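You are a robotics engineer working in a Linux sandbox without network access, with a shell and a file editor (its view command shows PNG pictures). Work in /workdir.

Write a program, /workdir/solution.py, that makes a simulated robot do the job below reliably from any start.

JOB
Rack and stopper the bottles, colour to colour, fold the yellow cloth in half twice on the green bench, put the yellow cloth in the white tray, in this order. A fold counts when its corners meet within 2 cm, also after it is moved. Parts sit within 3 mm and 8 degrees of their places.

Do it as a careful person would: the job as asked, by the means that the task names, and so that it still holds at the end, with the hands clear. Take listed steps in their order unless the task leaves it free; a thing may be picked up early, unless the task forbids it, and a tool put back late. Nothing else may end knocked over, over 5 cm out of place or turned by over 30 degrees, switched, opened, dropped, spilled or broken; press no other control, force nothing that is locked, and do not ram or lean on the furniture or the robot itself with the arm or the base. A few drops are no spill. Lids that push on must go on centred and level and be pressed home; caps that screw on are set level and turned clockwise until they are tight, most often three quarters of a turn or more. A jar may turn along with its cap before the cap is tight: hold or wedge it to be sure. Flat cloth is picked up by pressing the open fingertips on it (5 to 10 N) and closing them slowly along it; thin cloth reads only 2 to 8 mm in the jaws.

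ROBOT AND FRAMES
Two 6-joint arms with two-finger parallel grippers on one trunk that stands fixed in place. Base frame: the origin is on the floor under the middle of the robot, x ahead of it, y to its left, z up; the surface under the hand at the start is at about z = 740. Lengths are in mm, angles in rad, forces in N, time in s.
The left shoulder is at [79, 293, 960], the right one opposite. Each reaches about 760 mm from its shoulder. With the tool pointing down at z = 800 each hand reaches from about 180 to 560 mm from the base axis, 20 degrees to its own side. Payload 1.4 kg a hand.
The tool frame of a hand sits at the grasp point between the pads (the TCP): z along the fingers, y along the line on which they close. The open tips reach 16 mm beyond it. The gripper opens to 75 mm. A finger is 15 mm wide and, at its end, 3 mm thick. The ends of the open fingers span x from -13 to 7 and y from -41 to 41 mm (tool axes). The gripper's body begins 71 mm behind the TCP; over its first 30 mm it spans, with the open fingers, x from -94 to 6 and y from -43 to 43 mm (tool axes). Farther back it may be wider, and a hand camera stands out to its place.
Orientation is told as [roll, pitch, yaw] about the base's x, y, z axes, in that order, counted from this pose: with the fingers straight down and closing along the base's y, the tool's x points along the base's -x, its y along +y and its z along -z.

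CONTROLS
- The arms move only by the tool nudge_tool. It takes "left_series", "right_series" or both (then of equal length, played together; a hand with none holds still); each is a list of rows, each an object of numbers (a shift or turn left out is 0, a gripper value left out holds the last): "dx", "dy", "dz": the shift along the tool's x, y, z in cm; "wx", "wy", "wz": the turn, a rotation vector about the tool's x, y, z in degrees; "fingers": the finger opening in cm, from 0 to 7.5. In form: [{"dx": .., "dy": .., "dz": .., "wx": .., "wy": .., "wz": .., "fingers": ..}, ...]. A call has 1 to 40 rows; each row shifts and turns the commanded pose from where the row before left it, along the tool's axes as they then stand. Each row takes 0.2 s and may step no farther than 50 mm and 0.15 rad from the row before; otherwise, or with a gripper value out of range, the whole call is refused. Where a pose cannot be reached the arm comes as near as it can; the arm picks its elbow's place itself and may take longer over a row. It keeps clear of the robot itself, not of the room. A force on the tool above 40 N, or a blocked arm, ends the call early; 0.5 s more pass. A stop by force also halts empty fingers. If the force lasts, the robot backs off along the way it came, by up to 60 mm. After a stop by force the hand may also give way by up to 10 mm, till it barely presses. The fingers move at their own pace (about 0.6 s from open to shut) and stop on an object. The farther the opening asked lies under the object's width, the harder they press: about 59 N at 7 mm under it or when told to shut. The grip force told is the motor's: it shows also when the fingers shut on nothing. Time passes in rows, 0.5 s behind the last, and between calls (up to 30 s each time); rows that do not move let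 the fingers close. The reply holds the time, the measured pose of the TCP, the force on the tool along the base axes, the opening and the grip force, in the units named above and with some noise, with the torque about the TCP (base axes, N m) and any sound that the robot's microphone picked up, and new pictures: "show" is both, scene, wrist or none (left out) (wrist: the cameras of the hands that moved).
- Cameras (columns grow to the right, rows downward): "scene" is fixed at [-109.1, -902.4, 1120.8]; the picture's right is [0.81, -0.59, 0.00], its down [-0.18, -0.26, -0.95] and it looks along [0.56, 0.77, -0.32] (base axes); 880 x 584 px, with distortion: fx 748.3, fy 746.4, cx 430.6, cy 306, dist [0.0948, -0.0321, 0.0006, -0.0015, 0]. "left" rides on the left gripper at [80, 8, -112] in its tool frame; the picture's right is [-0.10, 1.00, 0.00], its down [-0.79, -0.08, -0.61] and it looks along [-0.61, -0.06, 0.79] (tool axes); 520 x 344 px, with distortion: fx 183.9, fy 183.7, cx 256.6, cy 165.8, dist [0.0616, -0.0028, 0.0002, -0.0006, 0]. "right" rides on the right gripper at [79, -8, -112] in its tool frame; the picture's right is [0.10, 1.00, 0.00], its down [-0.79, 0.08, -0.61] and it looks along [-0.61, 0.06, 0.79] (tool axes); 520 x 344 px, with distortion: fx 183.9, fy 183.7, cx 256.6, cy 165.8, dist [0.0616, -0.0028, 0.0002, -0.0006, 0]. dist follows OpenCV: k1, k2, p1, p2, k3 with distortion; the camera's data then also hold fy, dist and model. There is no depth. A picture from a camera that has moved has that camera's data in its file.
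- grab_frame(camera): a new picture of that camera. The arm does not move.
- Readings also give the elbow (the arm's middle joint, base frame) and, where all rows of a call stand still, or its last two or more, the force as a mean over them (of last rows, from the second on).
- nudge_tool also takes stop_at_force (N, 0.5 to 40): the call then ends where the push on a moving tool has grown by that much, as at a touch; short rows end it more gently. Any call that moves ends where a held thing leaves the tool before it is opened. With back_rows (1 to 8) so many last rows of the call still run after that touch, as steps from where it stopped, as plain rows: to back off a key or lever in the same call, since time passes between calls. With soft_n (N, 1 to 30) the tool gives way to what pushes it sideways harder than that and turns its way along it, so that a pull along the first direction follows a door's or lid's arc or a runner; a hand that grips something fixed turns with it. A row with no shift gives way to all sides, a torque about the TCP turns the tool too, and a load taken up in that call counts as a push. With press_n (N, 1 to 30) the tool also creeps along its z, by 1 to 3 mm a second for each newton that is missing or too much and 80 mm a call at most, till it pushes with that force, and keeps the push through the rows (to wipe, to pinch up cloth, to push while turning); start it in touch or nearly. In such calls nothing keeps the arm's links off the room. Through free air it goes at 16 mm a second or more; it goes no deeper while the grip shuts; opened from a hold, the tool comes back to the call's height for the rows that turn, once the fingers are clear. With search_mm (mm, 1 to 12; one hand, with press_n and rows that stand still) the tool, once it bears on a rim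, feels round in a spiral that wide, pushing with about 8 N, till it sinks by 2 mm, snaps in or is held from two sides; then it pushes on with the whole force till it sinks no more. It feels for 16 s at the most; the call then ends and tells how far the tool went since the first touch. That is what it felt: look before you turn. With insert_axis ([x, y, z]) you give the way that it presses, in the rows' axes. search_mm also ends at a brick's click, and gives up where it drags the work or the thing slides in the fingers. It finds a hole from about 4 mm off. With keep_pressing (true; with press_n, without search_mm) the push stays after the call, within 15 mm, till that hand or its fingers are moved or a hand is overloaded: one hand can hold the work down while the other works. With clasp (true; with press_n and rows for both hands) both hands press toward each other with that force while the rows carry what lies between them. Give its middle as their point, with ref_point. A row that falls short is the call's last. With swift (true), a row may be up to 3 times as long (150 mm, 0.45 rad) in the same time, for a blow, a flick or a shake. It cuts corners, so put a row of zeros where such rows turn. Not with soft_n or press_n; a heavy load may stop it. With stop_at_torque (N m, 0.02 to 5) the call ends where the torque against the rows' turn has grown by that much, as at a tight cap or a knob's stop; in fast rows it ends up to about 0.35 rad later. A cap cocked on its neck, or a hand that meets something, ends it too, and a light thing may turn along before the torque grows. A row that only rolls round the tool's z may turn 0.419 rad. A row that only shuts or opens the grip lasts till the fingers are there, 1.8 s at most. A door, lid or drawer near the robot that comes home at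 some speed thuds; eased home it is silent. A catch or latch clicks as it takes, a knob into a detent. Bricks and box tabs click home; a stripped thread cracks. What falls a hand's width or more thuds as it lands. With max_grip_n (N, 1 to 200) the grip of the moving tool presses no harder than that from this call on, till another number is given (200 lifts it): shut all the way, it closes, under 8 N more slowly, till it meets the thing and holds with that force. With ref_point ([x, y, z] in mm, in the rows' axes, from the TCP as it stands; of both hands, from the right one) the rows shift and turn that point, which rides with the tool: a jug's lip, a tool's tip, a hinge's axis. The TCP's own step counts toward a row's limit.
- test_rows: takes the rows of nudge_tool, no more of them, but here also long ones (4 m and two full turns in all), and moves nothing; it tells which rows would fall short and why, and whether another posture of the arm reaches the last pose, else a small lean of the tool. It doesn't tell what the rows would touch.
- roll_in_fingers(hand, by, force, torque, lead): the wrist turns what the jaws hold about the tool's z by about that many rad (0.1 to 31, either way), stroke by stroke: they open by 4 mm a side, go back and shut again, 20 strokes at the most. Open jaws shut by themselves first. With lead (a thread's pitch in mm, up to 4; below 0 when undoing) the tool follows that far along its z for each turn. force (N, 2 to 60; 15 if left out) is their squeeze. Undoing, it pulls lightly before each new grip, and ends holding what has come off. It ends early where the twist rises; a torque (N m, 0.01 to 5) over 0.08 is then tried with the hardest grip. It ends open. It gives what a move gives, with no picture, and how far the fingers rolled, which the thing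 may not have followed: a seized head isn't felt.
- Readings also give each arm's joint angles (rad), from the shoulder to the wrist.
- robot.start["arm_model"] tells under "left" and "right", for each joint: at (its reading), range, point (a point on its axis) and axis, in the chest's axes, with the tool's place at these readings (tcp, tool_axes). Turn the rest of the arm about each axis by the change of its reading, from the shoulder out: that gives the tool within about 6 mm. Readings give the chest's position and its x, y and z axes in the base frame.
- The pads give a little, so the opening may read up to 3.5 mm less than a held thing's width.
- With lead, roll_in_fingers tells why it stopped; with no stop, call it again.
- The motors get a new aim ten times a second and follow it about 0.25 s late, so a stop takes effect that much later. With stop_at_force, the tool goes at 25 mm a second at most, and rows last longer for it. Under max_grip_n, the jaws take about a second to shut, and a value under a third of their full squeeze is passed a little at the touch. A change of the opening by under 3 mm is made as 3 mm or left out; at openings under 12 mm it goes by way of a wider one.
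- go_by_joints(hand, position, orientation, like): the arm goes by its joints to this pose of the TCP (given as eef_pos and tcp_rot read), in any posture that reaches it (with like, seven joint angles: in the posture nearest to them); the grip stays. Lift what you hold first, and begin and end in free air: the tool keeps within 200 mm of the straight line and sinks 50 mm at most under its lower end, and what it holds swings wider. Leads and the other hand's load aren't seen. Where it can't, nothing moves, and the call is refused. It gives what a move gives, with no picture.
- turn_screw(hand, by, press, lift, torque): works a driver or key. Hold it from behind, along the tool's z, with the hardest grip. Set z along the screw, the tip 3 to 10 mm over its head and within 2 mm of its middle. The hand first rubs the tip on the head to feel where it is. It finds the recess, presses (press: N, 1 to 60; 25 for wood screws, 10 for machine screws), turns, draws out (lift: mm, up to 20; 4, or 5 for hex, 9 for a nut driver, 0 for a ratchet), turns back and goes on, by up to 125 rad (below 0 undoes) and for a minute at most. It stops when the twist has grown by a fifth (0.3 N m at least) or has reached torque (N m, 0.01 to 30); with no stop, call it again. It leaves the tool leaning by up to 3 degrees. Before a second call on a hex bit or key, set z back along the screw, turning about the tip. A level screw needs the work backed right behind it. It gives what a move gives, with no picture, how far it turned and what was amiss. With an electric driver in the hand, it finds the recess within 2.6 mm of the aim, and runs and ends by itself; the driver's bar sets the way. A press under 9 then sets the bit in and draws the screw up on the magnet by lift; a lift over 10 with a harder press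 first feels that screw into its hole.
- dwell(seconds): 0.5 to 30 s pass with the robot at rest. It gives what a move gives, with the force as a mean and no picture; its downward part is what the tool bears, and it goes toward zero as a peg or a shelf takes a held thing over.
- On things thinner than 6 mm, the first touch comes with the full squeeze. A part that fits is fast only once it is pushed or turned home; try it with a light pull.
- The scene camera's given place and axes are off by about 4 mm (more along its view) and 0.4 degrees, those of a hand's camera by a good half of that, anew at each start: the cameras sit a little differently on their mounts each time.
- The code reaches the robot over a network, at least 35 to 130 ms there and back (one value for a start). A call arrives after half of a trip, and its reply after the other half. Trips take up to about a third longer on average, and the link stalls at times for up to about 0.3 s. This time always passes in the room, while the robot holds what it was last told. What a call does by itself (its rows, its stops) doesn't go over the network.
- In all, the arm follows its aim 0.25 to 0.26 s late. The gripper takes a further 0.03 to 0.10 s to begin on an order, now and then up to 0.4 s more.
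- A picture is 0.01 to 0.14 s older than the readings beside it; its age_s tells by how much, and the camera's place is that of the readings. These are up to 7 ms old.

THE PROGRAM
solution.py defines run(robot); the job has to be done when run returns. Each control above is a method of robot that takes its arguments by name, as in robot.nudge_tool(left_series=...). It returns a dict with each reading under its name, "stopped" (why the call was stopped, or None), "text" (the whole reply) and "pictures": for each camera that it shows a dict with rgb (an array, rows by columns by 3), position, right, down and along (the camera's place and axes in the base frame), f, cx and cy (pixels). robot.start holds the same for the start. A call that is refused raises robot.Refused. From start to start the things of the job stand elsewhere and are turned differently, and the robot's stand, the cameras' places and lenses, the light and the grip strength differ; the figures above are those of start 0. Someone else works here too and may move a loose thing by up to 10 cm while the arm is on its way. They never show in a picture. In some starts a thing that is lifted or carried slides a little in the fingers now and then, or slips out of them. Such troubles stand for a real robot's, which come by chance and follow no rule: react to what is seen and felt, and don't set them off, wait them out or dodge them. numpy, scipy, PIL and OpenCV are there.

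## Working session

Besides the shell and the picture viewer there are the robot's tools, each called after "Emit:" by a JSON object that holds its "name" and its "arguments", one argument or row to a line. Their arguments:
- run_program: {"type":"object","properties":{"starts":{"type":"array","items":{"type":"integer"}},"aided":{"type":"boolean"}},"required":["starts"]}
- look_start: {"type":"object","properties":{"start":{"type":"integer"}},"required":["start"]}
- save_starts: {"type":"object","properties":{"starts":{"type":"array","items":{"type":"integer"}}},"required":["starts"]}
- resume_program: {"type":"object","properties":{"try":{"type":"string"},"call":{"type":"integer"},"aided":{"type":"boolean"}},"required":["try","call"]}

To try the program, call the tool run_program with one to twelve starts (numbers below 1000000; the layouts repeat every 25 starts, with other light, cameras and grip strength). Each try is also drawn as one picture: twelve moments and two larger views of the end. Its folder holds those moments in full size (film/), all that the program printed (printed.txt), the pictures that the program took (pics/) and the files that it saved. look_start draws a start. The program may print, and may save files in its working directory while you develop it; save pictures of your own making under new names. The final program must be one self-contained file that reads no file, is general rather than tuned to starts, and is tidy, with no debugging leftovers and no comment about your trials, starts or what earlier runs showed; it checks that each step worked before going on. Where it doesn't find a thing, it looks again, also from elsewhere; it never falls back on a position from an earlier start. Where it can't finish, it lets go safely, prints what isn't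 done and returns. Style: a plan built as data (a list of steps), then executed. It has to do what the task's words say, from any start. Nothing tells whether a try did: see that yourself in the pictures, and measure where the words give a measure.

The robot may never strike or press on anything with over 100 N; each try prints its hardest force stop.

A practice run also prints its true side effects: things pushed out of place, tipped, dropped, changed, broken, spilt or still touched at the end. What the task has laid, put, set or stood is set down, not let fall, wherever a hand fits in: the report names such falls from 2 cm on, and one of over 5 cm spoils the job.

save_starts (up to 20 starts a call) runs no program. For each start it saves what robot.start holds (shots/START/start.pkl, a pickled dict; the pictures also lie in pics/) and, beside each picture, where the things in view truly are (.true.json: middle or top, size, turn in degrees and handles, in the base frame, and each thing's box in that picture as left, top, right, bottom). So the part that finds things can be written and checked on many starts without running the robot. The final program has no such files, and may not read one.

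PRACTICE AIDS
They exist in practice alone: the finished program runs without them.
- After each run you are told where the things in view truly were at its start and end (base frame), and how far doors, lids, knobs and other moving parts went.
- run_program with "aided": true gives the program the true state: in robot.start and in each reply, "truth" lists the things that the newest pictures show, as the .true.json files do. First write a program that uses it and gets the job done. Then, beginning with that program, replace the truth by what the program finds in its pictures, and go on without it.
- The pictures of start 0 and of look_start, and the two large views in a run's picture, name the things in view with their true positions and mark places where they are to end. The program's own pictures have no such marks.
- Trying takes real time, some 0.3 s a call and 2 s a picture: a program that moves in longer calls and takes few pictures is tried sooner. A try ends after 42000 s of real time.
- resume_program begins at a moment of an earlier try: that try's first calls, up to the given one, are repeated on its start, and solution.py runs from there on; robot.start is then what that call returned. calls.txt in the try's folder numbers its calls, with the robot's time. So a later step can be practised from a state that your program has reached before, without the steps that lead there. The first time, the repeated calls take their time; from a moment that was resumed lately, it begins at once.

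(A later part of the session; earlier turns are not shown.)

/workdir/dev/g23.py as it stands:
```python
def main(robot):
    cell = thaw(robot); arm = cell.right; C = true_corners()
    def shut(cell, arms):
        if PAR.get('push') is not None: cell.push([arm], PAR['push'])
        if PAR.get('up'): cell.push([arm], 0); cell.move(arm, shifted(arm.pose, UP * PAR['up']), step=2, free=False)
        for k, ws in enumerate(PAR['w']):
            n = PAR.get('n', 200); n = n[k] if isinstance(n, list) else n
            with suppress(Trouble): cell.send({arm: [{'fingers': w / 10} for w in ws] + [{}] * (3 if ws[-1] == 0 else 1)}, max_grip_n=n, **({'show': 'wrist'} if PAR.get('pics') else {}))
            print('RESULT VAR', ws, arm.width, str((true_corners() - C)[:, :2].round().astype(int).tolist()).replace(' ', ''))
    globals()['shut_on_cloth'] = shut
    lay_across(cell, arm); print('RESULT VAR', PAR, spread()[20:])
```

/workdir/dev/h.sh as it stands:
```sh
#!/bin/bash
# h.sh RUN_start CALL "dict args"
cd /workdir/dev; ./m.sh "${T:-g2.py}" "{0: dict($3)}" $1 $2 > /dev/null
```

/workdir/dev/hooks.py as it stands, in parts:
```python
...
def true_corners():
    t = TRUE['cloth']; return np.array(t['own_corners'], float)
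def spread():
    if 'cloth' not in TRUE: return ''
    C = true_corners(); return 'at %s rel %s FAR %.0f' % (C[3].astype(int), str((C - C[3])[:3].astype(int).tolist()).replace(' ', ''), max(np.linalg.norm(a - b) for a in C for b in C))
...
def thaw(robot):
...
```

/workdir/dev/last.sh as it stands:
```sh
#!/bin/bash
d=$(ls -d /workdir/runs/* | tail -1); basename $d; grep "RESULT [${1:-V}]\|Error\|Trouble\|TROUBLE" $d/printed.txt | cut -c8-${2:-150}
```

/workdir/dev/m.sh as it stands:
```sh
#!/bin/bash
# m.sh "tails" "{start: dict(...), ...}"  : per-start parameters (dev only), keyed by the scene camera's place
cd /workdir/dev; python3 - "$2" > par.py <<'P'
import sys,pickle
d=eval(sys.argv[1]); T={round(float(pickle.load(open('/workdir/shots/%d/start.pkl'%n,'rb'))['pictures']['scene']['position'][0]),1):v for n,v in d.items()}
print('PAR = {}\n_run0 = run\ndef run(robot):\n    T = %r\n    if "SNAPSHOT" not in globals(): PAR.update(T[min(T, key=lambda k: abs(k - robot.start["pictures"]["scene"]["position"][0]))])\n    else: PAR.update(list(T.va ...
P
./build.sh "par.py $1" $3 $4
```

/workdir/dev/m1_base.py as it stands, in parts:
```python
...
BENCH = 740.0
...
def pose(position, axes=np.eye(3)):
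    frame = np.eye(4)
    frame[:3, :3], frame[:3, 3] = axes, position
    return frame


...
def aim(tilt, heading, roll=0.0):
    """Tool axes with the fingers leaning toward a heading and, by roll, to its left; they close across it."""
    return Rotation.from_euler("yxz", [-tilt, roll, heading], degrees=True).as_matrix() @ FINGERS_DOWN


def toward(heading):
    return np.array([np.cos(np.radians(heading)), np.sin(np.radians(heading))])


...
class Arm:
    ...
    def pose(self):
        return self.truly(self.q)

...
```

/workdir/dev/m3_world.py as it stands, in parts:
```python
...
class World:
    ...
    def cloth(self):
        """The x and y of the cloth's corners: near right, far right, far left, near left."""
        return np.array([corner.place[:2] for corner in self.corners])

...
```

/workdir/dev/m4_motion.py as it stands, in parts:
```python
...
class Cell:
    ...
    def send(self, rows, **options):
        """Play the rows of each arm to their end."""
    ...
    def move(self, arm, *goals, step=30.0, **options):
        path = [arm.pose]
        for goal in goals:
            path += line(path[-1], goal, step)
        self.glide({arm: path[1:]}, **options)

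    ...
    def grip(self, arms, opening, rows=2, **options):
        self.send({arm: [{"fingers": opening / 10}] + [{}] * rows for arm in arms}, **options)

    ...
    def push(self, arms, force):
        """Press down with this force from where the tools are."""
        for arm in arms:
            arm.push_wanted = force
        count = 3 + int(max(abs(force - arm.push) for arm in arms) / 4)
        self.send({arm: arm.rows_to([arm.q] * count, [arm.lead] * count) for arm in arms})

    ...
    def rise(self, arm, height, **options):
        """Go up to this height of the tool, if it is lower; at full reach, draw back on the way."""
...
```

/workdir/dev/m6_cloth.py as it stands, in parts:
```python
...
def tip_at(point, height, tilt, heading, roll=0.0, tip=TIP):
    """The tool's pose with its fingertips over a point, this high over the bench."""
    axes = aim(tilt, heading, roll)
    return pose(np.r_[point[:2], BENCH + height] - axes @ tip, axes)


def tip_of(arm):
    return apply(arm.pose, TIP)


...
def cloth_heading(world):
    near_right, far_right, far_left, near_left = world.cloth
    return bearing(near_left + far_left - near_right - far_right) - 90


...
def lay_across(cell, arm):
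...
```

```bash
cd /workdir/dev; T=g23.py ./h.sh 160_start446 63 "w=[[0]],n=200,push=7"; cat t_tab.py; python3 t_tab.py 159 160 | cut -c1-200
```

```text
import sys,glob,re,numpy as np
R=[]
for r in sys.argv[1:]:
  for d in sorted(glob.glob('/workdir/runs/%s_*'%r)):
    t=open(d+'/printed.txt').read().replace('np.float64','')
    q=re.search(r'RESULT quarter.*rel (\S+) FAR (\d+)',t); i=re.findall(r'RESULT inset (.*)',t); p=re.findall(r'RESULT pinch 2 \S+ (\S+) 10 true (.*)',t)
    h=re.search(r'trace<lay_across\S* R\[\s*(\S+)\s+(\S+)\s+(\S+?)\s*\].*\n\s+CLOTH (\[\[.*?\]\])',t)
    if not(q and i and p and h): continue
    I=np.array(eval(i[-1])); P=np.array(eval(p[-1][1])); H=np.array(eval(h[4]))-[float(h[1]),float(h[2]),float(h[3])]; Q=np.array(eval(q[1]))
    a=re.findall(r'got (\S+) y',t)
    R.append((int(q[2]),'%s/%s Q%-2s c2%3d,%3d g%s in%s sk%3d sh%2d,%2d w%s dx%s dy%s hx%s'%(r,d[-3:],q[2],Q[2,0],Q[2,1],a[-1][:4] if a else '----',I[:,0].astype(int),I[3,0]-I[0,0],I[1,1]-I[0,1],I[2,1]-I[3,1],p[-1][0],P[:,0],P[:,1],H[:,0].round().astype(int))))
for _,l in sorted(R)[::-1]: print(re.sub(r' +',' ',l))
159/433 Q69 c2 19, 4 g43.7 in[38 42 45 42] sk 4 sh-3,-1 w3.6 dx[12 12 10 11] dy[ 24 26 -22 -22] hx[79 76 83 77]
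160/447 Q45 c2 15,-16 g33.2 in[31 36 33 29] sk -2 sh-4,-2 w5.3 dx[14 15 40 31] dy[ 20 24 -48 -31] hx[75 72 75 70]
159/434 Q40 c2 1, -5 g43.7 in[40 44 44 42] sk 2 sh-3, 0 w3.5 dx[13 13 13 12] dy[ 24 26 -22 -20] hx[82 79 83 82]
160/445 Q33 c2 15,-26 g36.0 in[34 39 33 31] sk -3 sh-3, 0 w5.5 dx[11 11 35 16] dy[ 21 23 -46 -21] hx[ 80 78 102 80]
159/425 Q31 c2 2, -1 g42.8 in[41 47 41 37] sk -4 sh-3, 0 w3.3 dx[8 8 7 7] dy[ 22 25 -21 -20] hx[93 95 85 69]
159/426 Q30 c2 16,-25 g47.9 in[46 51 46 43] sk -3 sh-3,-1 w4.6 dx[ 7 7 35 12] dy[ 25 26 -53 -20] hx[ 89 93 112 90]
160/446 Q29 c2 16,-24 g38.7 in[38 41 36 32] sk -6 sh-2,-2 w4.4 dx[ 9 10 36 16] dy[ 22 23 -45 -21] hx[ 78 83 105 75]
160/443 Q24 c2 2, -5 g31.6 in[30 34 29 26] sk -4 sh-3, 0 w6.3 dx[17 18 26 26] dy[ 20 23 -25 -25] hx[69 67 91 77]
159/428 Q23 c2 4, -9 g45.7 in[35 41 47 44] sk 9 sh-3, 0 w4.0 dx[13 13 36 35] dy[ 23 26 -43 -39] hx[ 93 90 106 95]
160/442 Q22 c2 5, 4 g35.7 in[32 35 35 31] sk -1 sh-3, 0 w6.9 dx[14 17 27 23] dy[ 24 30 -32 -25] hx[ 88 82 100 92]
159/430 Q22 c2 2, 0 g41.9 in[36 40 43 41] sk 5 sh-4,-2 w4.3 dx[9 9 7 7] dy[ 20 22 -19 -20] hx[81 78 86 74]
160/438 Q18 c2 4, -4 g33.7 in[34 39 33 28] sk -6 sh-3,-1 w5.2 dx[14 15 37 35] dy[ 22 24 -37 -30] hx[ 85 89 106 91]
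159/432 Q18 c2 2, 2 g41.7 in[42 46 40 38] sk -4 sh-3, 1 w3.0 dx[8 9 7 6] dy[ 23 25 -19 -18] hx[78 84 89 75]
159/427 Q16 c2 8, -8 g45.2 in[43 48 43 40] sk -3 sh-3, 0 w4.0 dx[14 15 38 35] dy[ 25 27 -41 -36] hx[ 96 98 112 96]
160/436 Q15 c2 6, -5 g34.3 in[32 36 35 32] sk 0 sh-3,-1 w4.8 dx[12 13 42 41] dy[ 22 23 -41 -41] hx[83 84 95 84]
159/429 Q14 c2 2, 1 g43.1 in[37 43 44 41] sk 4 sh-2,-1 w3.2 dx[11 11 7 7] dy[ 26 27 -17 -17] hx[74 82 92 78]
159/424 Q14 c2 2, -2 g43.0 in[40 45 40 37] sk -3 sh-3, 0 w4.8 dx[9 9 7 7] dy[ 23 24 -19 -19] hx[81 83 97 83]
160/444 Q12 c2 5, 2 g36.6 in[38 41 35 32] sk -6 sh-2, 0 w3.4 dx[10 10 48 48] dy[ 23 23 -42 -42] hx[78 76 84 75]
160/439 Q12 c2 3, 2 g35.3 in[32 39 32 29] sk -3 sh-2, 1 w4.2 dx[13 13 17 16] dy[ 23 25 -22 -21] hx[75 77 87 73]
160/441 Q11 c2 3, 0 g38.2 in[35 40 37 34] sk -1 sh-2, 0 w7.3 dx[10 11 10 10] dy[ 22 23 -22 -21] hx[ 87 87 101 83]
160/437 Q11 c2 3, 1 g40.3 in[39 45 37 34] sk -5 sh-3, 0 w6.2 dx[ 9 9 10 10] dy[ 21 23 -22 -22] hx[91 90 98 86]
159/431 Q11 c2 3, 1 g45.4 in[46 51 40 37] sk -9 sh-4,-1 w6.9 dx[10 9 9 9] dy[ 23 25 -20 -20] hx[72 75 88 74]
160/440 Q10 c2 0, 1 g35.0 in[31 35 34 33] sk 2 sh-2, 0 w4.6 dx[12 13 16 16] dy[ 20 22 -23 -22] hx[81 81 90 79]
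159/435 Q10 c2 2, 2 g40.4 in[31 37 41 38] sk 7 sh-3, 1 w3.7 dx[10 11 6 7] dy[ 23 25 -17 -16] hx[79 81 95 82]
```

Emit:
{"name": "resume_program", "arguments": {
  "try": "160_start446",
  "call": 63,
  "aided": true
}}

```text
start 446: the program ran to its end; ended at 138 s after 8 calls; force stops 0; side effects: none; picture: runs/162_start446/film.png
truly, at the start (base frame, mm): bottle rack middle [440.0, 260.0, 753.0], turned -90.0 degrees; red density bottle middle [633.0, 180.0, 783.0], turned -94.0 degrees; red stopper middle [568.0, 257.0, 765.0], turned -94.0 degrees; blue density bottle middle [644.0, 324.0, 783.0], turned -94.0 degrees; blue stopper middle [563.0, 186.0, 765.0], turned -94.0 degrees; black density bottle middle [638.0, 252.0, 783.0], turned -94.0 degrees; black stopper middle [574.0, 329.0, 765.0], turned -94.0 degrees; yellow cloth middle [514.0, -60.0, 741.0], its own corners [[367.0, -226.0, 741.0], [664.0, -229.0, 742.0], [662.0, 110.0, 741.0], [364.0, 106.0, 746.0]], 100% lying open; green bench top [520.0, -60.0, 740.0], turned -90.0 degrees; cloth tray top [510.0, -390.0, 744.0], turned -90.0 degrees
truly, at the end (base frame, mm): bottle rack middle [440.0, 260.0, 753.0], turned -90.0 degrees; red density bottle middle [633.0, 180.0, 783.0], turned -94.0 degrees; red stopper middle [568.0, 257.0, 765.0], turned -94.0 degrees; blue density bottle middle [644.0, 324.0, 783.0], turned -94.0 degrees; blue stopper middle [563.0, 186.0, 765.0], turned -94.0 degrees; black density bottle middle [638.0, 252.0, 783.0], turned -94.0 degrees; black stopper middle [574.0, 329.0, 765.0], turned -94.0 degrees; yellow cloth middle [385.0, -125.0, 744.0], its own corners [[466.0, -60.0, 743.0], [474.0, -70.0, 741.0], [482.0,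 -79.0, 742.0], [468.0, -58.0, 744.0]], 28% lying open; green bench top [520.0, -60.0, 740.0], turned -90.0 degrees; cloth tray top [510.0, -390.0, 744.0], turned -90.0 degrees; white tray middle [510.0, -390.0, 752.0], turned -90.0 degrees; density bottle leaflet middle [806.0, -68.0, 873.0], turned -89.0 degrees
```

```bash
cd /workdir/dev; ./last.sh V
```

```text
162_start446
VAR [0] 4.1 [[1,4],[1,5],[22,-24],[4,-2]]
VAR {'w': [[0]], 'n': 200, 'push': 7}  [[-2,-2,-1],[6,-12,-3],[14,-21,-2]] FAR 25
```

```bash
cd /workdir/dev; cat > g24.py <<'E'
def main(robot):
    cell = thaw(robot); arm, left, world = cell.right, cell.left, cell.world; C = true_corners()
    h = cloth_heading(world)
    point = world.cloth[2] - PAR.get('hem', 20) * toward(h) - (21 + PAR.get('side', 45)) * toward(h + 90)
    at = lambda z: tip_at(point, z, 10, -45, PAR.get('roll', -10))
    cell.move(left, at(170), at(50), fingers=PAR.get('open', 12))
    cell.move(left, at(10), step=10); cell.move(left, at(2), step=4, free=False); cell.push([left], PAR.get('pin', 6))
    cell.send({left: [{}]}, show='both')
    print('RESULT VAR pinned', (tip_of(left)[:2] - true_corners()[2, :2]).round(), str((true_corners() - C)[:, :2].round().astype(int).tolist()).replace(' ', ''))
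    shut0 = shut_on_cloth
    def shut(cell, arms):
        with suppress(Trouble): cell.grip(arms, 0, rows=3, max_grip_n=200, show='both')
        print('RESULT VAR shut', arm.width, str((true_corners() - C)[:, :2].round().astype(int).tolist()).replace(' ', ''))
        cell.push([left], 0); cell.rise(left, BENCH + 60, step=10); cell.move(left, pose([230, 480, BENCH + 200], aim(10, 30)))
        print('RESULT VAR free', arm.width, str((true_corners() - C)[:, :2].round().astype(int).tolist()).replace(' ', ''))
    globals()['shut_on_cloth'] = shut
    lay_across(cell, arm); print('RESULT VAR', PAR, spread()[20:])
E
grep -n "def aim" -A12 m1_base.py; T=g24.py ./h.sh 160_start446 63 "pin=6"
```

```text
64:def aim(tilt, heading, roll=0.0):
65-    """Tool axes with the fingers leaning toward a heading and, by roll, to its left; they close across it."""
66-    return Rotation.from_euler("yxz", [-tilt, roll, heading], degrees=True).as_matrix() @ FINGERS_DOWN
67-
68-
69-def toward(heading):
70-    return np.array([np.cos(np.radians(heading)), np.sin(np.radians(heading))])
71-
72-
73-def circle(radius, height, angles):
74-    return np.c_[radius * np.cos(angles), radius * np.sin(angles), np.full(len(angles), height)]
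75-
76-
```

Emit:
{"name": "resume_program", "arguments": {
  "try": "160_start446",
  "call": 63,
  "aided": true
}}

```text
start 446: the program ran to its end; ended at 115 s after 1 calls; force stops 0; side effects: bottle cloth is still touched; picture: runs/163_start446/film.png
truly, at the start (base frame, mm): bottle rack middle [440.0, 260.0, 753.0], turned -90.0 degrees; red density bottle middle [633.0, 180.0, 783.0], turned -94.0 degrees; red stopper middle [568.0, 257.0, 765.0], turned -94.0 degrees; blue density bottle middle [644.0, 324.0, 783.0], turned -94.0 degrees; blue stopper middle [563.0, 186.0, 765.0], turned -94.0 degrees; black density bottle middle [638.0, 252.0, 783.0], turned -94.0 degrees; black stopper middle [574.0, 329.0, 765.0], turned -94.0 degrees; yellow cloth middle [514.0, -60.0, 741.0], its own corners [[367.0, -226.0, 741.0], [664.0, -229.0, 742.0], [662.0, 110.0, 741.0], [364.0, 106.0, 746.0]], 100% lying open; green bench top [520.0, -60.0, 740.0], turned -90.0 degrees; cloth tray top [510.0, -390.0, 744.0], turned -90.0 degrees
truly, at the end (base frame, mm): bottle rack middle [440.0, 260.0, 753.0], turned -90.0 degrees; red density bottle middle [633.0, 180.0, 783.0], turned -94.0 degrees; red stopper middle [568.0, 257.0, 765.0], turned -94.0 degrees; blue density bottle middle [644.0, 324.0, 783.0], turned -94.0 degrees; blue stopper middle [563.0, 186.0, 765.0], turned -94.0 degrees; black density bottle middle [638.0, 252.0, 783.0], turned -94.0 degrees; black stopper middle [574.0, 329.0, 765.0], turned -94.0 degrees; yellow cloth middle [364.0, -57.0, 743.0], its own corners [[441.0, -203.0, 741.0], [444.0, -205.0, 745.0], [438.0, 93.0, 742.0], [434.0, 95.0, 741.0]], 47% lying open; green bench top [520.0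, -60.0, 740.0], turned -90.0 degrees; cloth tray top [510.0, -390.0, 744.0], turned -90.0 degrees; bottle tray middle [608.0, 254.0, 748.0], turned -94.0 degrees; white tray middle [510.0, -390.0, 752.0], turned -90.0 degrees; density bottle leaflet middle [806.0, -68.0, 873.0], turned -89.0 degrees
```

```bash
cd /workdir/dev; ./last.sh V; ls $(ls -d /workdir/runs/* | tail -1)/pics
```

```text
163_start446
 a move fell short
se Trouble(failure)
th>.Trouble: a move fell short
ls: cannot access '/workdir/runs/163_start446/pics': No such file or directory
```

```bash
cd /workdir/dev; head -30 $(ls -d /workdir/runs/* | tail -1)/printed.txt | cut -c1-260; sed -n 76,247p m1_base.py
```

```text
RESULT {'pin': 6}
TROUBLE a move fell short
#64 115s move L[403.7  76.5 928.2] t14 w12.2 F[-5.  2. -2.] left hand out of reach, approached as far as the arm can: row 20 (row 20: the arm would meet the other arm; short by 10.0 mm and 0.035 rad)
   CLOTH [[441, -203, 741], [444, -205, 745], [438, 93, 742], [434, 95, 741]] {'centre': [364.0, -57.0, 743.0], 'corners': [[438.0, 93.0, 742.0], [289.0, 100.0, 750.0], [297.0, -216.0, 750.0], [444.0, -205.0, 745.0]], 'top_z': 762.0, 'lies_open': 0.47}
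Traceback (most recent call last):
  File "solution.py", line 2084, in run
    try: main(robot)
         ~~~~^^^^^^^
  File "solution.py", line 2101, in main
    cell.move(left, at(170), at(50), fingers=PAR.get('open', 12))
    ~~~~~~~~~^^^^^^^^^^^^^^^^^^^^^^^^^^^^^^^^^^^^^^^^^^^^^^^^^^^^
  File "solution.py", line 1060, in move
    self.glide({arm: path[1:]}, **options)
    ~~~~~~~~~~^^^^^^^^^^^^^^^^^^^^^^^^^^^^
  File "solution.py", line 2038, in _g
    freeze(self); r = f(self, *a, **k); freeze(self); return r
                      ~^^^^^^^^^^^^^^^
  File "solution.py", line 1040, in glide
    self.send(rows, **options)
    ~~~~~~~~~^^^^^^^^^^^^^^^^^
  File "solution.py", line 1999, in _send
    if failed: raise failed
               ^^^^^^^^^^^^
  File "solution.py", line 1975, in _send
    try: _send0(self, rows, **o)
         ~~~~~~^^^^^^^^^^^^^^^^^
  File "solution.py", line 1026, in send
    raise Trouble(failure)
<run_path>.Trouble: a move fell short
real time 23

def line(a, b, step=30.0, rows=None):
    """Poses from a to b, about a step apart, that ease in and out."""
    way = gap(a, b)
    length = max(np.linalg.norm(way[:3]), 300 * np.linalg.norm(way[3:]))
    rows = rows or int(np.ceil(1.3 * length / step)) + 1
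    time = np.arange(1, rows + 1) / rows
    share = 0.4 * time + 0.6 * time * time * (3 - 2 * time)
    return [shifted(a, s * way[:3], s * way[3:]) for s in share]


# ---------------------------------------------------------------- arms

class Arm:
    """One arm: its joints, what its readings are off by, and how it trails its command."""

    JOINTS = [0, 1, 3, 4, 5, 6]
    OFFSET, SAG, BASE, SLACK, MOUNT = slice(0, 6), slice(6, 9), slice(9, 15), slice(15, 21), slice(21, 27)
    SPREAD = np.r_[np.radians([1.5, 2, 2, 4, 2.5, 2.5]), np.radians([0.7, 0.7, 0.7]),
                   5, 5, 6, np.radians([0.7, 0.7, 0.3]),
                   1.2, 1.2, 1.2, np.radians([0.3, 0.3, 0.3]),
                   1.5, 1.5, 1.5, np.radians([0.2, 0.2, 0.2])]
    STIFFNESS = np.array([80e3, 80e3, 80e3, 40e3, 10e3, 10e3])
    FRICTION = np.radians([0.28, 0.75, 0.75, 0.55, 0.35, 0.35])

    def __init__(self, side, start):
        model = start["arm_model"][side]
        chest = pose(start["chest position"], np.array(start["chest axes"]).T)
        self.side = side
        self.home = np.array(model["at"])[self.JOINTS]
        self.range = np.array(model["range"])[self.JOINTS]
        self.points = apply(chest, np.array(model["point"])[self.JOINTS])
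        self.axes = unit(np.array(model["axis"])[self.JOINTS] @ chest[:3, :3].T)
        self.tool = chest @ pose(model["tcp"], Rotation.from_matrix(np.array(model["tool_axes"]).T).as_matrix())
        self.base = self.points[0]
        self.error = np.zeros(len(self.SPREAD))
        # The readings are nearly right in position in the middle of the reach, whatever the joints' offsets.
        middle = pose(self.base + [400, 0, -100], FINGERS_DOWN)
        self.trim = np.c_[self.jacobian(self.solve(middle, self.home)[0])[1][:3],
                          np.cross(np.eye(3), middle[:3, 3] - self.base).T]
        self.lag = np.array([-self.FRICTION, self.FRICTION])
        self.take(start)
        self.command = self.accepted = self.read
        self.lead = np.zeros(6)
        self.adrift = False
        self.push = self.push_wanted = 0.0
        self.load = None

    def take(self, reply):
        side = self.side
        self.q = np.array(reply[side + "_joint angles"])[self.JOINTS]
        self.read = pose(reply[side + "_eef_pos"],
                         Rotation.from_euler("xyz", reply[side + "_tcp_rot"]).as_matrix() @ FINGERS_DOWN)
        self.q = self.solve(self.read, self.q)[0]
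        self.width = reply[side + "_grip_width"]
        self.force = np.array(reply[side + "_contact_force"])

    def chain(self, q):
        """The tool's pose at these joint angles, and each joint's point and axis."""
        frame, points, axes = np.eye(4), [], []
        for point, axis, angle in zip(self.points, self.axes, q - self.home):
            points.append(frame[:3, :3] @ point + frame[:3, 3])
            axes.append(frame[:3, :3] @ axis)
            rotation = turn(axis * angle)
            frame = frame @ pose(point - rotation @ point, rotation)
        return frame @ self.tool, np.array(points), np.array(axes)

    def jacobian(self, q):
        tool, points, axes = self.chain(q)
        return tool, np.vstack([np.cross(axes, tool[:3, 3] - points).T, axes.T])

    def solve(self, goal, q):
        """Joint angles that read as this pose, and how far they fall short."""
        weight = np.array([1, 1, 1, 200, 200, 200])
        for _ in range(40):
            tool, jacobian = self.jacobian(q)
            miss = gap(tool, goal) * weight
            if np.linalg.norm(miss) < 0.02:
                break
            jacobian = jacobian * weight[:, None]
            change = jacobian.T @ np.linalg.solve(jacobian @ jacobian.T + 20 * np.eye(6), miss)
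            q = np.clip(q + change * min(1, 0.3 / np.abs(change).max()), *self.range.T)
        return q, np.linalg.norm(miss)

    def truly(self, q, error=None):
        """Where the tool truly is when the joints read q."""
        error = self.error if error is None else error
        tool, points, _ = self.chain(q)
        outward = unit((points[3] - self.base) * [1, 1, 0])
        levers = np.array([(points[3] - points[1]) / 400, (points[2] - points[3]) / 250,
                           (points[3] - tool[:3, 3]) / 150]) @ outward
        sag = np.r_[0, levers * error[self.SAG], 0, 0]
        tool = self.chain(q + error[self.OFFSET] + sag)[0]
        base, slack = error[self.BASE], error[self.SLACK]
        trim = self.trim @ np.r_[error[self.OFFSET], base[3:]]
        tool = pose(self.base + base[:3] - trim, turn(base[3:])) @ pose(-self.base) @ tool
        return shifted(tool, slack[:3], slack[3:])

    @property
    def pose(self):
        return self.truly(self.q)

    def joints_for(self, goal, q=None):
        """Joint readings at which the tool truly has this pose, and how far they fall short."""
        q, miss = self.q if q is None else q, 0.0
        for _ in range(3):
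            q, miss = self.solve(self.chain(q)[0] @ inverse(self.truly(q)) @ goal, q)
        return q, miss

    def room(self, goal):
        """How far, in degrees, the joints stay from their limits and from a stretched elbow."""
        seed = self.home.copy()
        seed[0] = self.axes[0, 2] * np.radians(self.heading_to(goal[:3, 3]))
        q, miss = self.joints_for(goal, seed)
        if miss > 1:
            return -miss
        return float(np.degrees(min(np.min(q - self.range[:, 0]), np.min(self.range[:, 1] - q), q[2] - 0.35)))

    def least_tilt(self, poses_for):
        """The steepest lean of the fingers at which the arm reaches all the poses."""
        for tilt in range(10, 50, 5):
            if all(self.room(goal) > 14 for goal in poses_for(tilt)):
                return tilt
        raise Trouble(f"the work is out of the {self.side} arm's reach")

    def heading_to(self, point):
        return bearing(np.asarray(point)[:2] - self.base[:2])

    def rows_to(self, postures, leads):
        """Rows for nudge_tool that command these postures, with the push changing evenly to the one wanted."""
        rows, command = [], self.command
        pushes = np.linspace(self.push, self.push_wanted, len(postures) + 1)[1:]
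        self.push = self.push_wanted
        for q, lead, push in zip(postures, leads, pushes):
            goal = self.chain(q + lead - push * self.jacobian(q)[1][2] / self.STIFFNESS)[0]
            step = inverse(command) @ goal
            shift, rotation = step[:3, 3], turn_of(step[:3, :3])
            excess = max(np.linalg.norm(shift) / 49, np.linalg.norm(rotation) / 0.147, 1)
            shift, rotation = shift / excess, rotation / excess
            command = command @ pose(shift, turn(rotation))
            rows.append(dict(zip(("dx", "dy", "dz", "wx", "wy", "wz"),
                                 map(float, np.r_[shift / 10, np.degrees(rotation)]))))
        self.command = command
        return rows

    def plan(self, path):
        """Postures along a path, each with the lead that makes up for the joints' friction."""
        postures, leads, q, lead = [], [], self.q, self.lead
        for goal in path:
            last, (q, miss) = q, self.joints_for(goal, q)
            if miss > 2 or q[2] < min(0.45, last[2]):
                raise Trouble(f"the {self.side} arm cannot reach {goal[:3, 3].round()}")
            share = np.minimum(np.abs(q - last) / np.radians(0.15), 1)
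            lead = lead + share * (np.where(q > last, self.lag[1], self.lag[0]) - lead)
            postures.append(q)
            leads.append(lead)
        return postures, leads

    def stretch(self):
        """How far each joint's command lies beyond its reading."""
        return self.solve(self.command, self.q)[0] - self.q

    def learn(self, motion):
        """Note how the joints trailed in a free move that ended with this motion."""
        if self.adrift:
            self.command, self.adrift = self.chain(self.q + self.lead)[0], False
        stretch = self.stretch()
        for joint in np.flatnonzero(np.abs(motion) > np.radians(0.4)):
            way = int(motion[joint] > 0)
            change = np.clip(stretch[joint] - self.lag[way, joint], -0.012, 0.012)
            self.lag[way, joint] += 0.5 * change
            self.lag[1 - way, joint] += 0.15 * change
```

```bash
cd /workdir/dev; sed -i "s/tip_at(point, z, 10, -45, PAR.get('roll', -10))/tip_at(point, z, 10, PAR.get('head', 0), PAR.get('roll', -25))/; s/at(170), at(50), fingers/shifted(at(150), [0, 80, 0]), at(50), fingers/; s/PAR.get('side', 45)/PAR.get('side', 35)/" g24.py; T=g24.py ./h.sh 160_start446 63 "pin=6"
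```

```text
(no output)
```

Emit:
{"name": "resume_program", "arguments": {
  "try": "160_start446",
  "call": 63,
  "aided": true
}}

```text
start 446: the program ran to its end; ended at 156 s after 15 calls; force stops 0; side effects: none; picture: runs/164_start446/film.png
truly, at the start (base frame, mm): bottle rack middle [440.0, 260.0, 753.0], turned -90.0 degrees; red density bottle middle [633.0, 180.0, 783.0], turned -94.0 degrees; red stopper middle [568.0, 257.0, 765.0], turned -94.0 degrees; blue density bottle middle [644.0, 324.0, 783.0], turned -94.0 degrees; blue stopper middle [563.0, 186.0, 765.0], turned -94.0 degrees; black density bottle middle [638.0, 252.0, 783.0], turned -94.0 degrees; black stopper middle [574.0, 329.0, 765.0], turned -94.0 degrees; yellow cloth middle [514.0, -60.0, 741.0], its own corners [[367.0, -226.0, 741.0], [664.0, -229.0, 742.0], [662.0, 110.0, 741.0], [364.0, 106.0, 746.0]], 100% lying open; green bench top [520.0, -60.0, 740.0], turned -90.0 degrees; cloth tray top [510.0, -390.0, 744.0], turned -90.0 degrees
truly, at the end (base frame, mm): bottle rack middle [440.0, 260.0, 753.0], turned -90.0 degrees; red density bottle middle [633.0, 180.0, 783.0], turned -94.0 degrees; red stopper middle [568.0, 257.0, 765.0], turned -94.0 degrees; blue density bottle middle [644.0, 324.0, 783.0], turned -94.0 degrees; blue stopper middle [563.0, 186.0, 765.0], turned -94.0 degrees; black density bottle middle [638.0, 252.0, 783.0], turned -94.0 degrees; black stopper middle [574.0, 329.0, 765.0], turned -94.0 degrees; yellow cloth middle [379.0, -122.0, 745.0], its own corners [[457.0, -57.0, 742.0], [466.0, -66.0, 741.0], [465.0, -55.0, 745.0], [463.0, -55.0, 744.0]], 27% lying open; green bench top [520.0, -60.0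, 740.0], turned -90.0 degrees; cloth tray top [510.0, -390.0, 744.0], turned -90.0 degrees; white tray middle [510.0, -390.0, 752.0], turned -90.0 degrees; density bottle leaflet middle [806.0, -68.0, 873.0], turned -89.0 degrees
```

```bash
cd /workdir/dev; ./last.sh V; ls $(ls -d /workdir/runs/* | tail -1)/pics
```

```text
164_start446
VAR pinned [-26. -37.] [[0,0],[0,0],[1,-1],[1,0]]
VAR shut 3.7 [[0,1],[0,1],[1,-1],[1,0]]
VAR free 3.7 [[0,1],[0,1],[2,0],[2,0]]
VAR {'pin': 6}  [[-6,-2,-2],[3,-11,-3],[2,0,1]] FAR 13
088_left.json
088_left.png
088_scene.json
088_scene.png
089_right.json
089_right.png
089_scene.json
089_scene.png
```

```bash
cd /workdir/dev; T=g24.py ./h.sh 160_start445 79 "pin=6"
```

```text
(no output)
```

Emit:
{"name": "resume_program", "arguments": {
  "try": "160_start445",
  "call": 79,
  "aided": true
}}

```text
start 445: the program ran to its end; ended at 189 s after 15 calls; force stops 0; side effects: none; picture: runs/165_start445/film.png
truly, at the start (base frame, mm): bottle rack middle [440.0, 260.0, 753.0], turned -90.0 degrees; red density bottle middle [641.0, 178.0, 783.0], turned -88.0 degrees; red stopper middle [568.0, 247.0, 765.0], turned -88.0 degrees; blue density bottle middle [634.0, 322.0, 783.0], turned -88.0 degrees; blue stopper middle [571.0, 175.0, 765.0], turned -88.0 degrees; black density bottle middle [638.0, 250.0, 783.0], turned -88.0 degrees; black stopper middle [565.0, 319.0, 765.0], turned -88.0 degrees; yellow cloth middle [514.0, -60.0, 741.0], its own corners [[367.0, -226.0, 741.0], [664.0, -229.0, 742.0], [662.0, 110.0, 741.0], [364.0, 106.0, 746.0]], 100% lying open; green bench top [520.0, -60.0, 740.0], turned -90.0 degrees; cloth tray top [510.0, -390.0, 744.0], turned -90.0 degrees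; white tray middle [510.0, -390.0, 752.0], turned -90.0 degrees
truly, at the end (base frame, mm): bottle rack middle [440.0, 260.0, 753.0], turned -90.0 degrees; red density bottle middle [641.0, 178.0, 783.0], turned -88.0 degrees; red stopper middle [568.0, 247.0, 765.0], turned -88.0 degrees; blue density bottle middle [634.0, 322.0, 783.0], turned -88.0 degrees; blue stopper middle [571.0, 175.0, 765.0], turned -88.0 degrees; black density bottle middle [638.0, 250.0, 783.0], turned -88.0 degrees; black stopper middle [565.0, 319.0, 765.0], turned -88.0 degrees; yellow cloth middle [384.0, -124.0, 745.0], its own corners [[468.0, -65.0, 742.0], [471.0, -72.0, 741.0], [478.0, -65.0, 744.0], [476.0, -65.0, 742.0]], 27% lying open; green bench top [520.0, -60.0, 740.0], turned -90.0 degrees; cloth tray top [510.0, -390.0, 744.0], turned -90.0 degrees; white tray middle [510.0, -390.0, 752.0], turned -90.0 degrees; density bottle leaflet middle [776.0, -102.0, 873.0], turned -88.0 degrees
```

```bash
cd /workdir/dev; ./last.sh V; T=g24.py ./h.sh 160_start447 65 "pin=6"
```

```text
165_start445
VAR pinned [-29. -32.] [[0,0],[0,0],[2,-5],[2,-4]]
VAR shut 5.1 [[1,4],[1,4],[2,-5],[2,-4]]
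VAR free 5.1 [[1,4],[1,4],[2,-2],[3,-2]]
VAR {'pin': 6}  [[-8,0,0],[-5,-7,-1],[2,0,2]] FAR 10
```

Emit:
{"name": "resume_program", "arguments": {
  "try": "160_start447",
  "call": 65,
  "aided": true
}}

```text
start 447: the program ran to its end; ended at 157 s after 15 calls; force stops 0; side effects: none; picture: runs/166_start447/film.png
truly, at the start (base frame, mm): bottle rack middle [440.0, 210.0, 753.0], turned -90.0 degrees; red density bottle middle [620.0, 138.0, 783.0], turned -90.0 degrees; red stopper middle [550.0, 210.0, 765.0], turned -90.0 degrees; blue density bottle middle [620.0, 282.0, 783.0], turned -90.0 degrees; blue stopper middle [550.0, 138.0, 765.0], turned -90.0 degrees; black density bottle middle [620.0, 210.0, 783.0], turned -90.0 degrees; black stopper middle [550.0, 282.0, 765.0], turned -90.0 degrees; yellow cloth middle [514.0, -110.0, 741.0], its own corners [[367.0, -276.0, 741.0], [664.0, -279.0, 742.0], [662.0, 60.0, 741.0], [364.0, 56.0, 746.0]], 100% lying open; green bench top [520.0, -110.0, 740.0], turned -90.0 degrees; cloth tray top [510.0, -440.0, 744.0], turned -90.0 degrees; white tray middle [510.0, -440.0, 752.0], turned -90.0 degrees
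truly, at the end (base frame, mm): bottle rack middle [440.0, 210.0, 753.0], turned -90.0 degrees; red density bottle middle [620.0, 138.0, 783.0], turned -90.0 degrees; red stopper middle [550.0, 210.0, 765.0], turned -90.0 degrees; blue density bottle middle [620.0, 282.0, 783.0], turned -90.0 degrees; blue stopper middle [550.0, 138.0, 765.0], turned -90.0 degrees; black density bottle middle [620.0, 210.0, 783.0], turned -90.0 degrees; black stopper middle [550.0, 282.0, 765.0], turned -90.0 degrees; yellow cloth middle [392.0, -175.0, 745.0], its own corners [[485.0, -129.0, 742.0], [487.0, -133.0, 741.0], [488.0, -127.0, 744.0], [482.0, -123.0, 743.0]], 26% lying open; green bench top [520.0, -110.0, 740.0], turned -90.0 degrees; cloth tray top [510.0, -440.0, 744.0], turned -90.0 degrees; white tray middle [510.0, -440.0, 752.0], turned -90.0 degrees; density bottle leaflet middle [803.0, -74.0, 873.0], turned -91.0 degrees
```

```bash
cd /workdir/dev; ./last.sh V; T=g24.py ./h.sh 159_start426 73 "pin=6"
```

```text
166_start447
VAR pinned [-38. -32.] [[0,0],[0,0],[1,-3],[1,-2]]
VAR shut 3.9 [[0,2],[1,3],[0,-14],[2,-6]]
VAR free 3.9 [[0,2],[1,3],[11,-18],[5,-9]]
VAR {'pin': 6} rel [[3,-6,-1],[5,-10,-2],[6,-4,1]] FAR 11
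```

Emit:
{"name": "resume_program", "arguments": {
  "try": "159_start426",
  "call": 73,
  "aided": true
}}

```text
start 426: the program ran to its end; ended at 178 s after 15 calls; force stops 0; side effects: none; picture: runs/167_start426/film.png
truly, at the start (base frame, mm): bottle rack middle [440.0, 310.0, 753.0], turned -90.0 degrees; red density bottle middle [626.0, 237.0, 783.0], turned -90.0 degrees; red stopper middle [556.0, 309.0, 765.0], turned -90.0 degrees; blue density bottle middle [626.0, 381.0, 783.0], turned -90.0 degrees; blue stopper middle [556.0, 237.0, 765.0], turned -90.0 degrees; black density bottle middle [626.0, 309.0, 783.0], turned -90.0 degrees; black stopper middle [556.0, 381.0, 765.0], turned -90.0 degrees; yellow cloth middle [514.0, -10.0, 741.0], its own corners [[367.0, -176.0, 741.0], [664.0, -179.0, 742.0], [662.0, 160.0, 741.0], [364.0, 156.0, 746.0]], 100% lying open; green bench top [520.0, -10.0, 740.0], turned -90.0 degrees; cloth tray top [510.0, -340.0, 744.0], turned -90.0 degrees; bottle tray middle [596.0, 309.0, 748.0], turned -90.0 degrees; white tray middle [510.0, -340.0, 752.0], turned -90.0 degrees
truly, at the end (base frame, mm): bottle rack middle [440.0, 310.0, 753.0], turned -90.0 degrees; red density bottle middle [626.0, 237.0, 783.0], turned -90.0 degrees; red stopper middle [556.0, 309.0, 765.0], turned -90.0 degrees; blue density bottle middle [626.0, 381.0, 783.0], turned -90.0 degrees; blue stopper middle [556.0, 237.0, 765.0], turned -90.0 degrees; black density bottle middle [626.0, 309.0, 783.0], turned -90.0 degrees; black stopper middle [556.0, 381.0, 765.0], turned -90.0 degrees; yellow cloth middle [378.0, -68.0, 745.0], its own corners [[456.0, -2.0, 742.0], [463.0, -11.0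, 741.0], [467.0, -2.0, 745.0], [465.0, -1.0, 743.0]], 27% lying open; green bench top [520.0, -10.0, 740.0], turned -90.0 degrees; cloth tray top [510.0, -340.0, 744.0], turned -90.0 degrees; white tray middle [510.0, -340.0, 752.0], turned -90.0 degrees; density bottle leaflet middle [784.0, -37.0, 873.0], turned -91.0 degrees; bottle tray middle [596.0, 309.0, 748.0], turned -90.0 degrees
```

```bash
cd /workdir/dev; ./last.sh V; T=g24.py ./h.sh 160_start443 73 "pin=6"
```

```text
167_start426
VAR pinned [-25. -35.] [[0,0],[0,0],[1,-3],[2,-1]]
VAR shut 5.0 [[1,4],[1,6],[1,-3],[2,-1]]
VAR free 5.0 [[1,4],[1,6],[3,0],[3,0]]
VAR {'pin': 6}  [[-9,-1,-1],[-2,-10,-2],[2,-1,2]] FAR 11
```

Emit:
{"name": "resume_program", "arguments": {
  "try": "160_start443",
  "call": 73,
  "aided": true
}}

```text
start 443: the program ran to its end; ended at 175 s after 15 calls; force stops 0; side effects: none; picture: runs/168_start443/film.png
truly, at the start (base frame, mm): bottle rack middle [440.0, 260.0, 753.0], turned -90.0 degrees; red density bottle middle [637.0, 190.0, 783.0], turned -90.0 degrees; red stopper middle [567.0, 262.0, 765.0], turned -90.0 degrees; blue density bottle middle [637.0, 334.0, 783.0], turned -90.0 degrees; blue stopper middle [567.0, 190.0, 765.0], turned -90.0 degrees; black density bottle middle [637.0, 262.0, 783.0], turned -90.0 degrees; black stopper middle [567.0, 334.0, 765.0], turned -90.0 degrees; yellow cloth middle [514.0, -60.0, 741.0], its own corners [[367.0, -226.0, 741.0], [664.0, -229.0, 742.0], [662.0, 110.0, 741.0], [364.0, 106.0, 746.0]], 100% lying open; green bench top [520.0, -60.0, 740.0], turned -90.0 degrees; cloth tray top [510.0, -390.0, 744.0], turned -90.0 degrees; white tray middle [510.0, -390.0, 752.0],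 turned -90.0 degrees
truly, at the end (base frame, mm): bottle rack middle [440.0, 260.0, 753.0], turned -90.0 degrees; red density bottle middle [637.0, 190.0, 783.0], turned -90.0 degrees; red stopper middle [567.0, 262.0, 765.0], turned -90.0 degrees; blue density bottle middle [637.0, 334.0, 783.0], turned -90.0 degrees; blue stopper middle [567.0, 190.0, 765.0], turned -90.0 degrees; black density bottle middle [637.0, 262.0, 783.0], turned -90.0 degrees; black stopper middle [567.0, 334.0, 765.0], turned -90.0 degrees; yellow cloth middle [391.0, -123.0, 745.0], its own corners [[475.0, -65.0, 742.0], [481.0, -73.0, 741.0], [488.0, -72.0, 744.0], [485.0, -69.0, 742.0]], 27% lying open; green bench top [520.0, -60.0, 740.0], turned -90.0 degrees; cloth tray top [510.0, -390.0, 744.0], turned -90.0 degrees; white tray middle [510.0, -390.0, 752.0], turned -90.0 degrees; density bottle leaflet middle [796.0, -97.0, 873.0], turned -92.0 degrees
```

```bash
cd /workdir/dev; ./last.sh V; grep -h "RESULT stage" ../runs/159_*/printed.txt ../runs/160_*/printed.txt | cut -c8-120
```

```text
168_start443
VAR pinned [-39. -31.] [[0,0],[0,0],[2,-2],[1,-1]]
VAR shut 3.6 [[2,2],[2,6],[2,-2],[1,-2]]
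VAR free 3.6 [[2,2],[2,6],[3,-1],[2,-1]]
VAR {'pin': 6}  [[-10,4,0],[-4,-4,-1],[3,-3,2]] FAR 15
stage 22.0 [ 0.5 -0.3  0.6] [[7, 18], [7, 18], [7, -19], [7, -18]]
stage 24.3 [ 0.5 -0.4  0.3] [[6, 17], [6, 18], [6, -17], [6, -16]]
stage 22.3 [0.4 0.6 1.4] [[6, 18], [6, 18], [7, -18], [7, -18]]
stage 22.4 [0.6 0.7 1.1] [[12, 20], [13, 21], [16, -21], [16, -21]]
stage 22.5 [0.6 0.1 0.4] [[11, 18], [11, 20], [10, -20], [10, -19]]
stage 24.4 [0.3 1.2 1.1] [[9, 20], [9, 20], [7, -18], [7, -18]]
stage 22.3 [ 1.2 -0.1  1.4] [[7, 18], [7, 19], [7, -19], [7, -20]]
stage 22.1 [0.  1.4 0.5] [[10, 19], [9, 20], [9, -18], [9, -17]]
stage 24.3 [1.3 1.2 0.5] [[6, 18], [6, 19], [6, -16], [5, -14]]
stage 24.4 [0.6 0.1 0.3] [[10, 19], [10, 20], [10, -19], [10, -19]]
stage 22.7 [-0.3  1.   0.8] [[11, 19], [12, 20], [12, -20], [11, -18]]
stage 23.2 [0.5 0.5 1. ] [[8, 17], [8, 18], [6, -17], [6, -16]]
stage 22.4 [-0.3  0.2  1.4] [[10, 18], [11, 20], [16, -22], [15, -21]]
stage 24.4 [0.8 0.1 0.6] [[7, 17], [7, 19], [9, -18], [9, -17]]
stage 22.3 [1.6 0.5 0.6] [[13, 20], [13, 20], [16, -20], [16, -19]]
stage 24.1 [0.6 0.  0.6] [[12, 18], [12, 19], [13, -20], [13, -18]]
stage 24.0 [0.7 0.3 1.2] [[11, 17], [12, 18], [16, -19], [15, -19]]
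stage 22.1 [-0.4  0.2  1.1] [[8, 18], [9, 19], [10, -21], [9, -20]]
stage 24.2 [1.7 1.9 1.4] [[12, 18], [14, 21], [11, -18], [10, -16]]
stage 23.9 [0.7 0.3 1. ] [[15, 18], [16, 19], [19, -21], [20, -19]]
stage 24.8 [-0.1  0.6  1.3] [[8, 18], [8, 19], [9, -20], [10, -19]]
stage 22.2 [0.1 0.4 0.7] [[10, 17], [10, 19], [11, -19], [10, -18]]
stage 23.8 [1.  0.6 0.5] [[9, 19], [9, 19], [8, -18], [8, -18]]
stage 22.4 [0.4 0.4 1.2] [[13, 19], [13, 20], [17, -20], [17, -20]]
```

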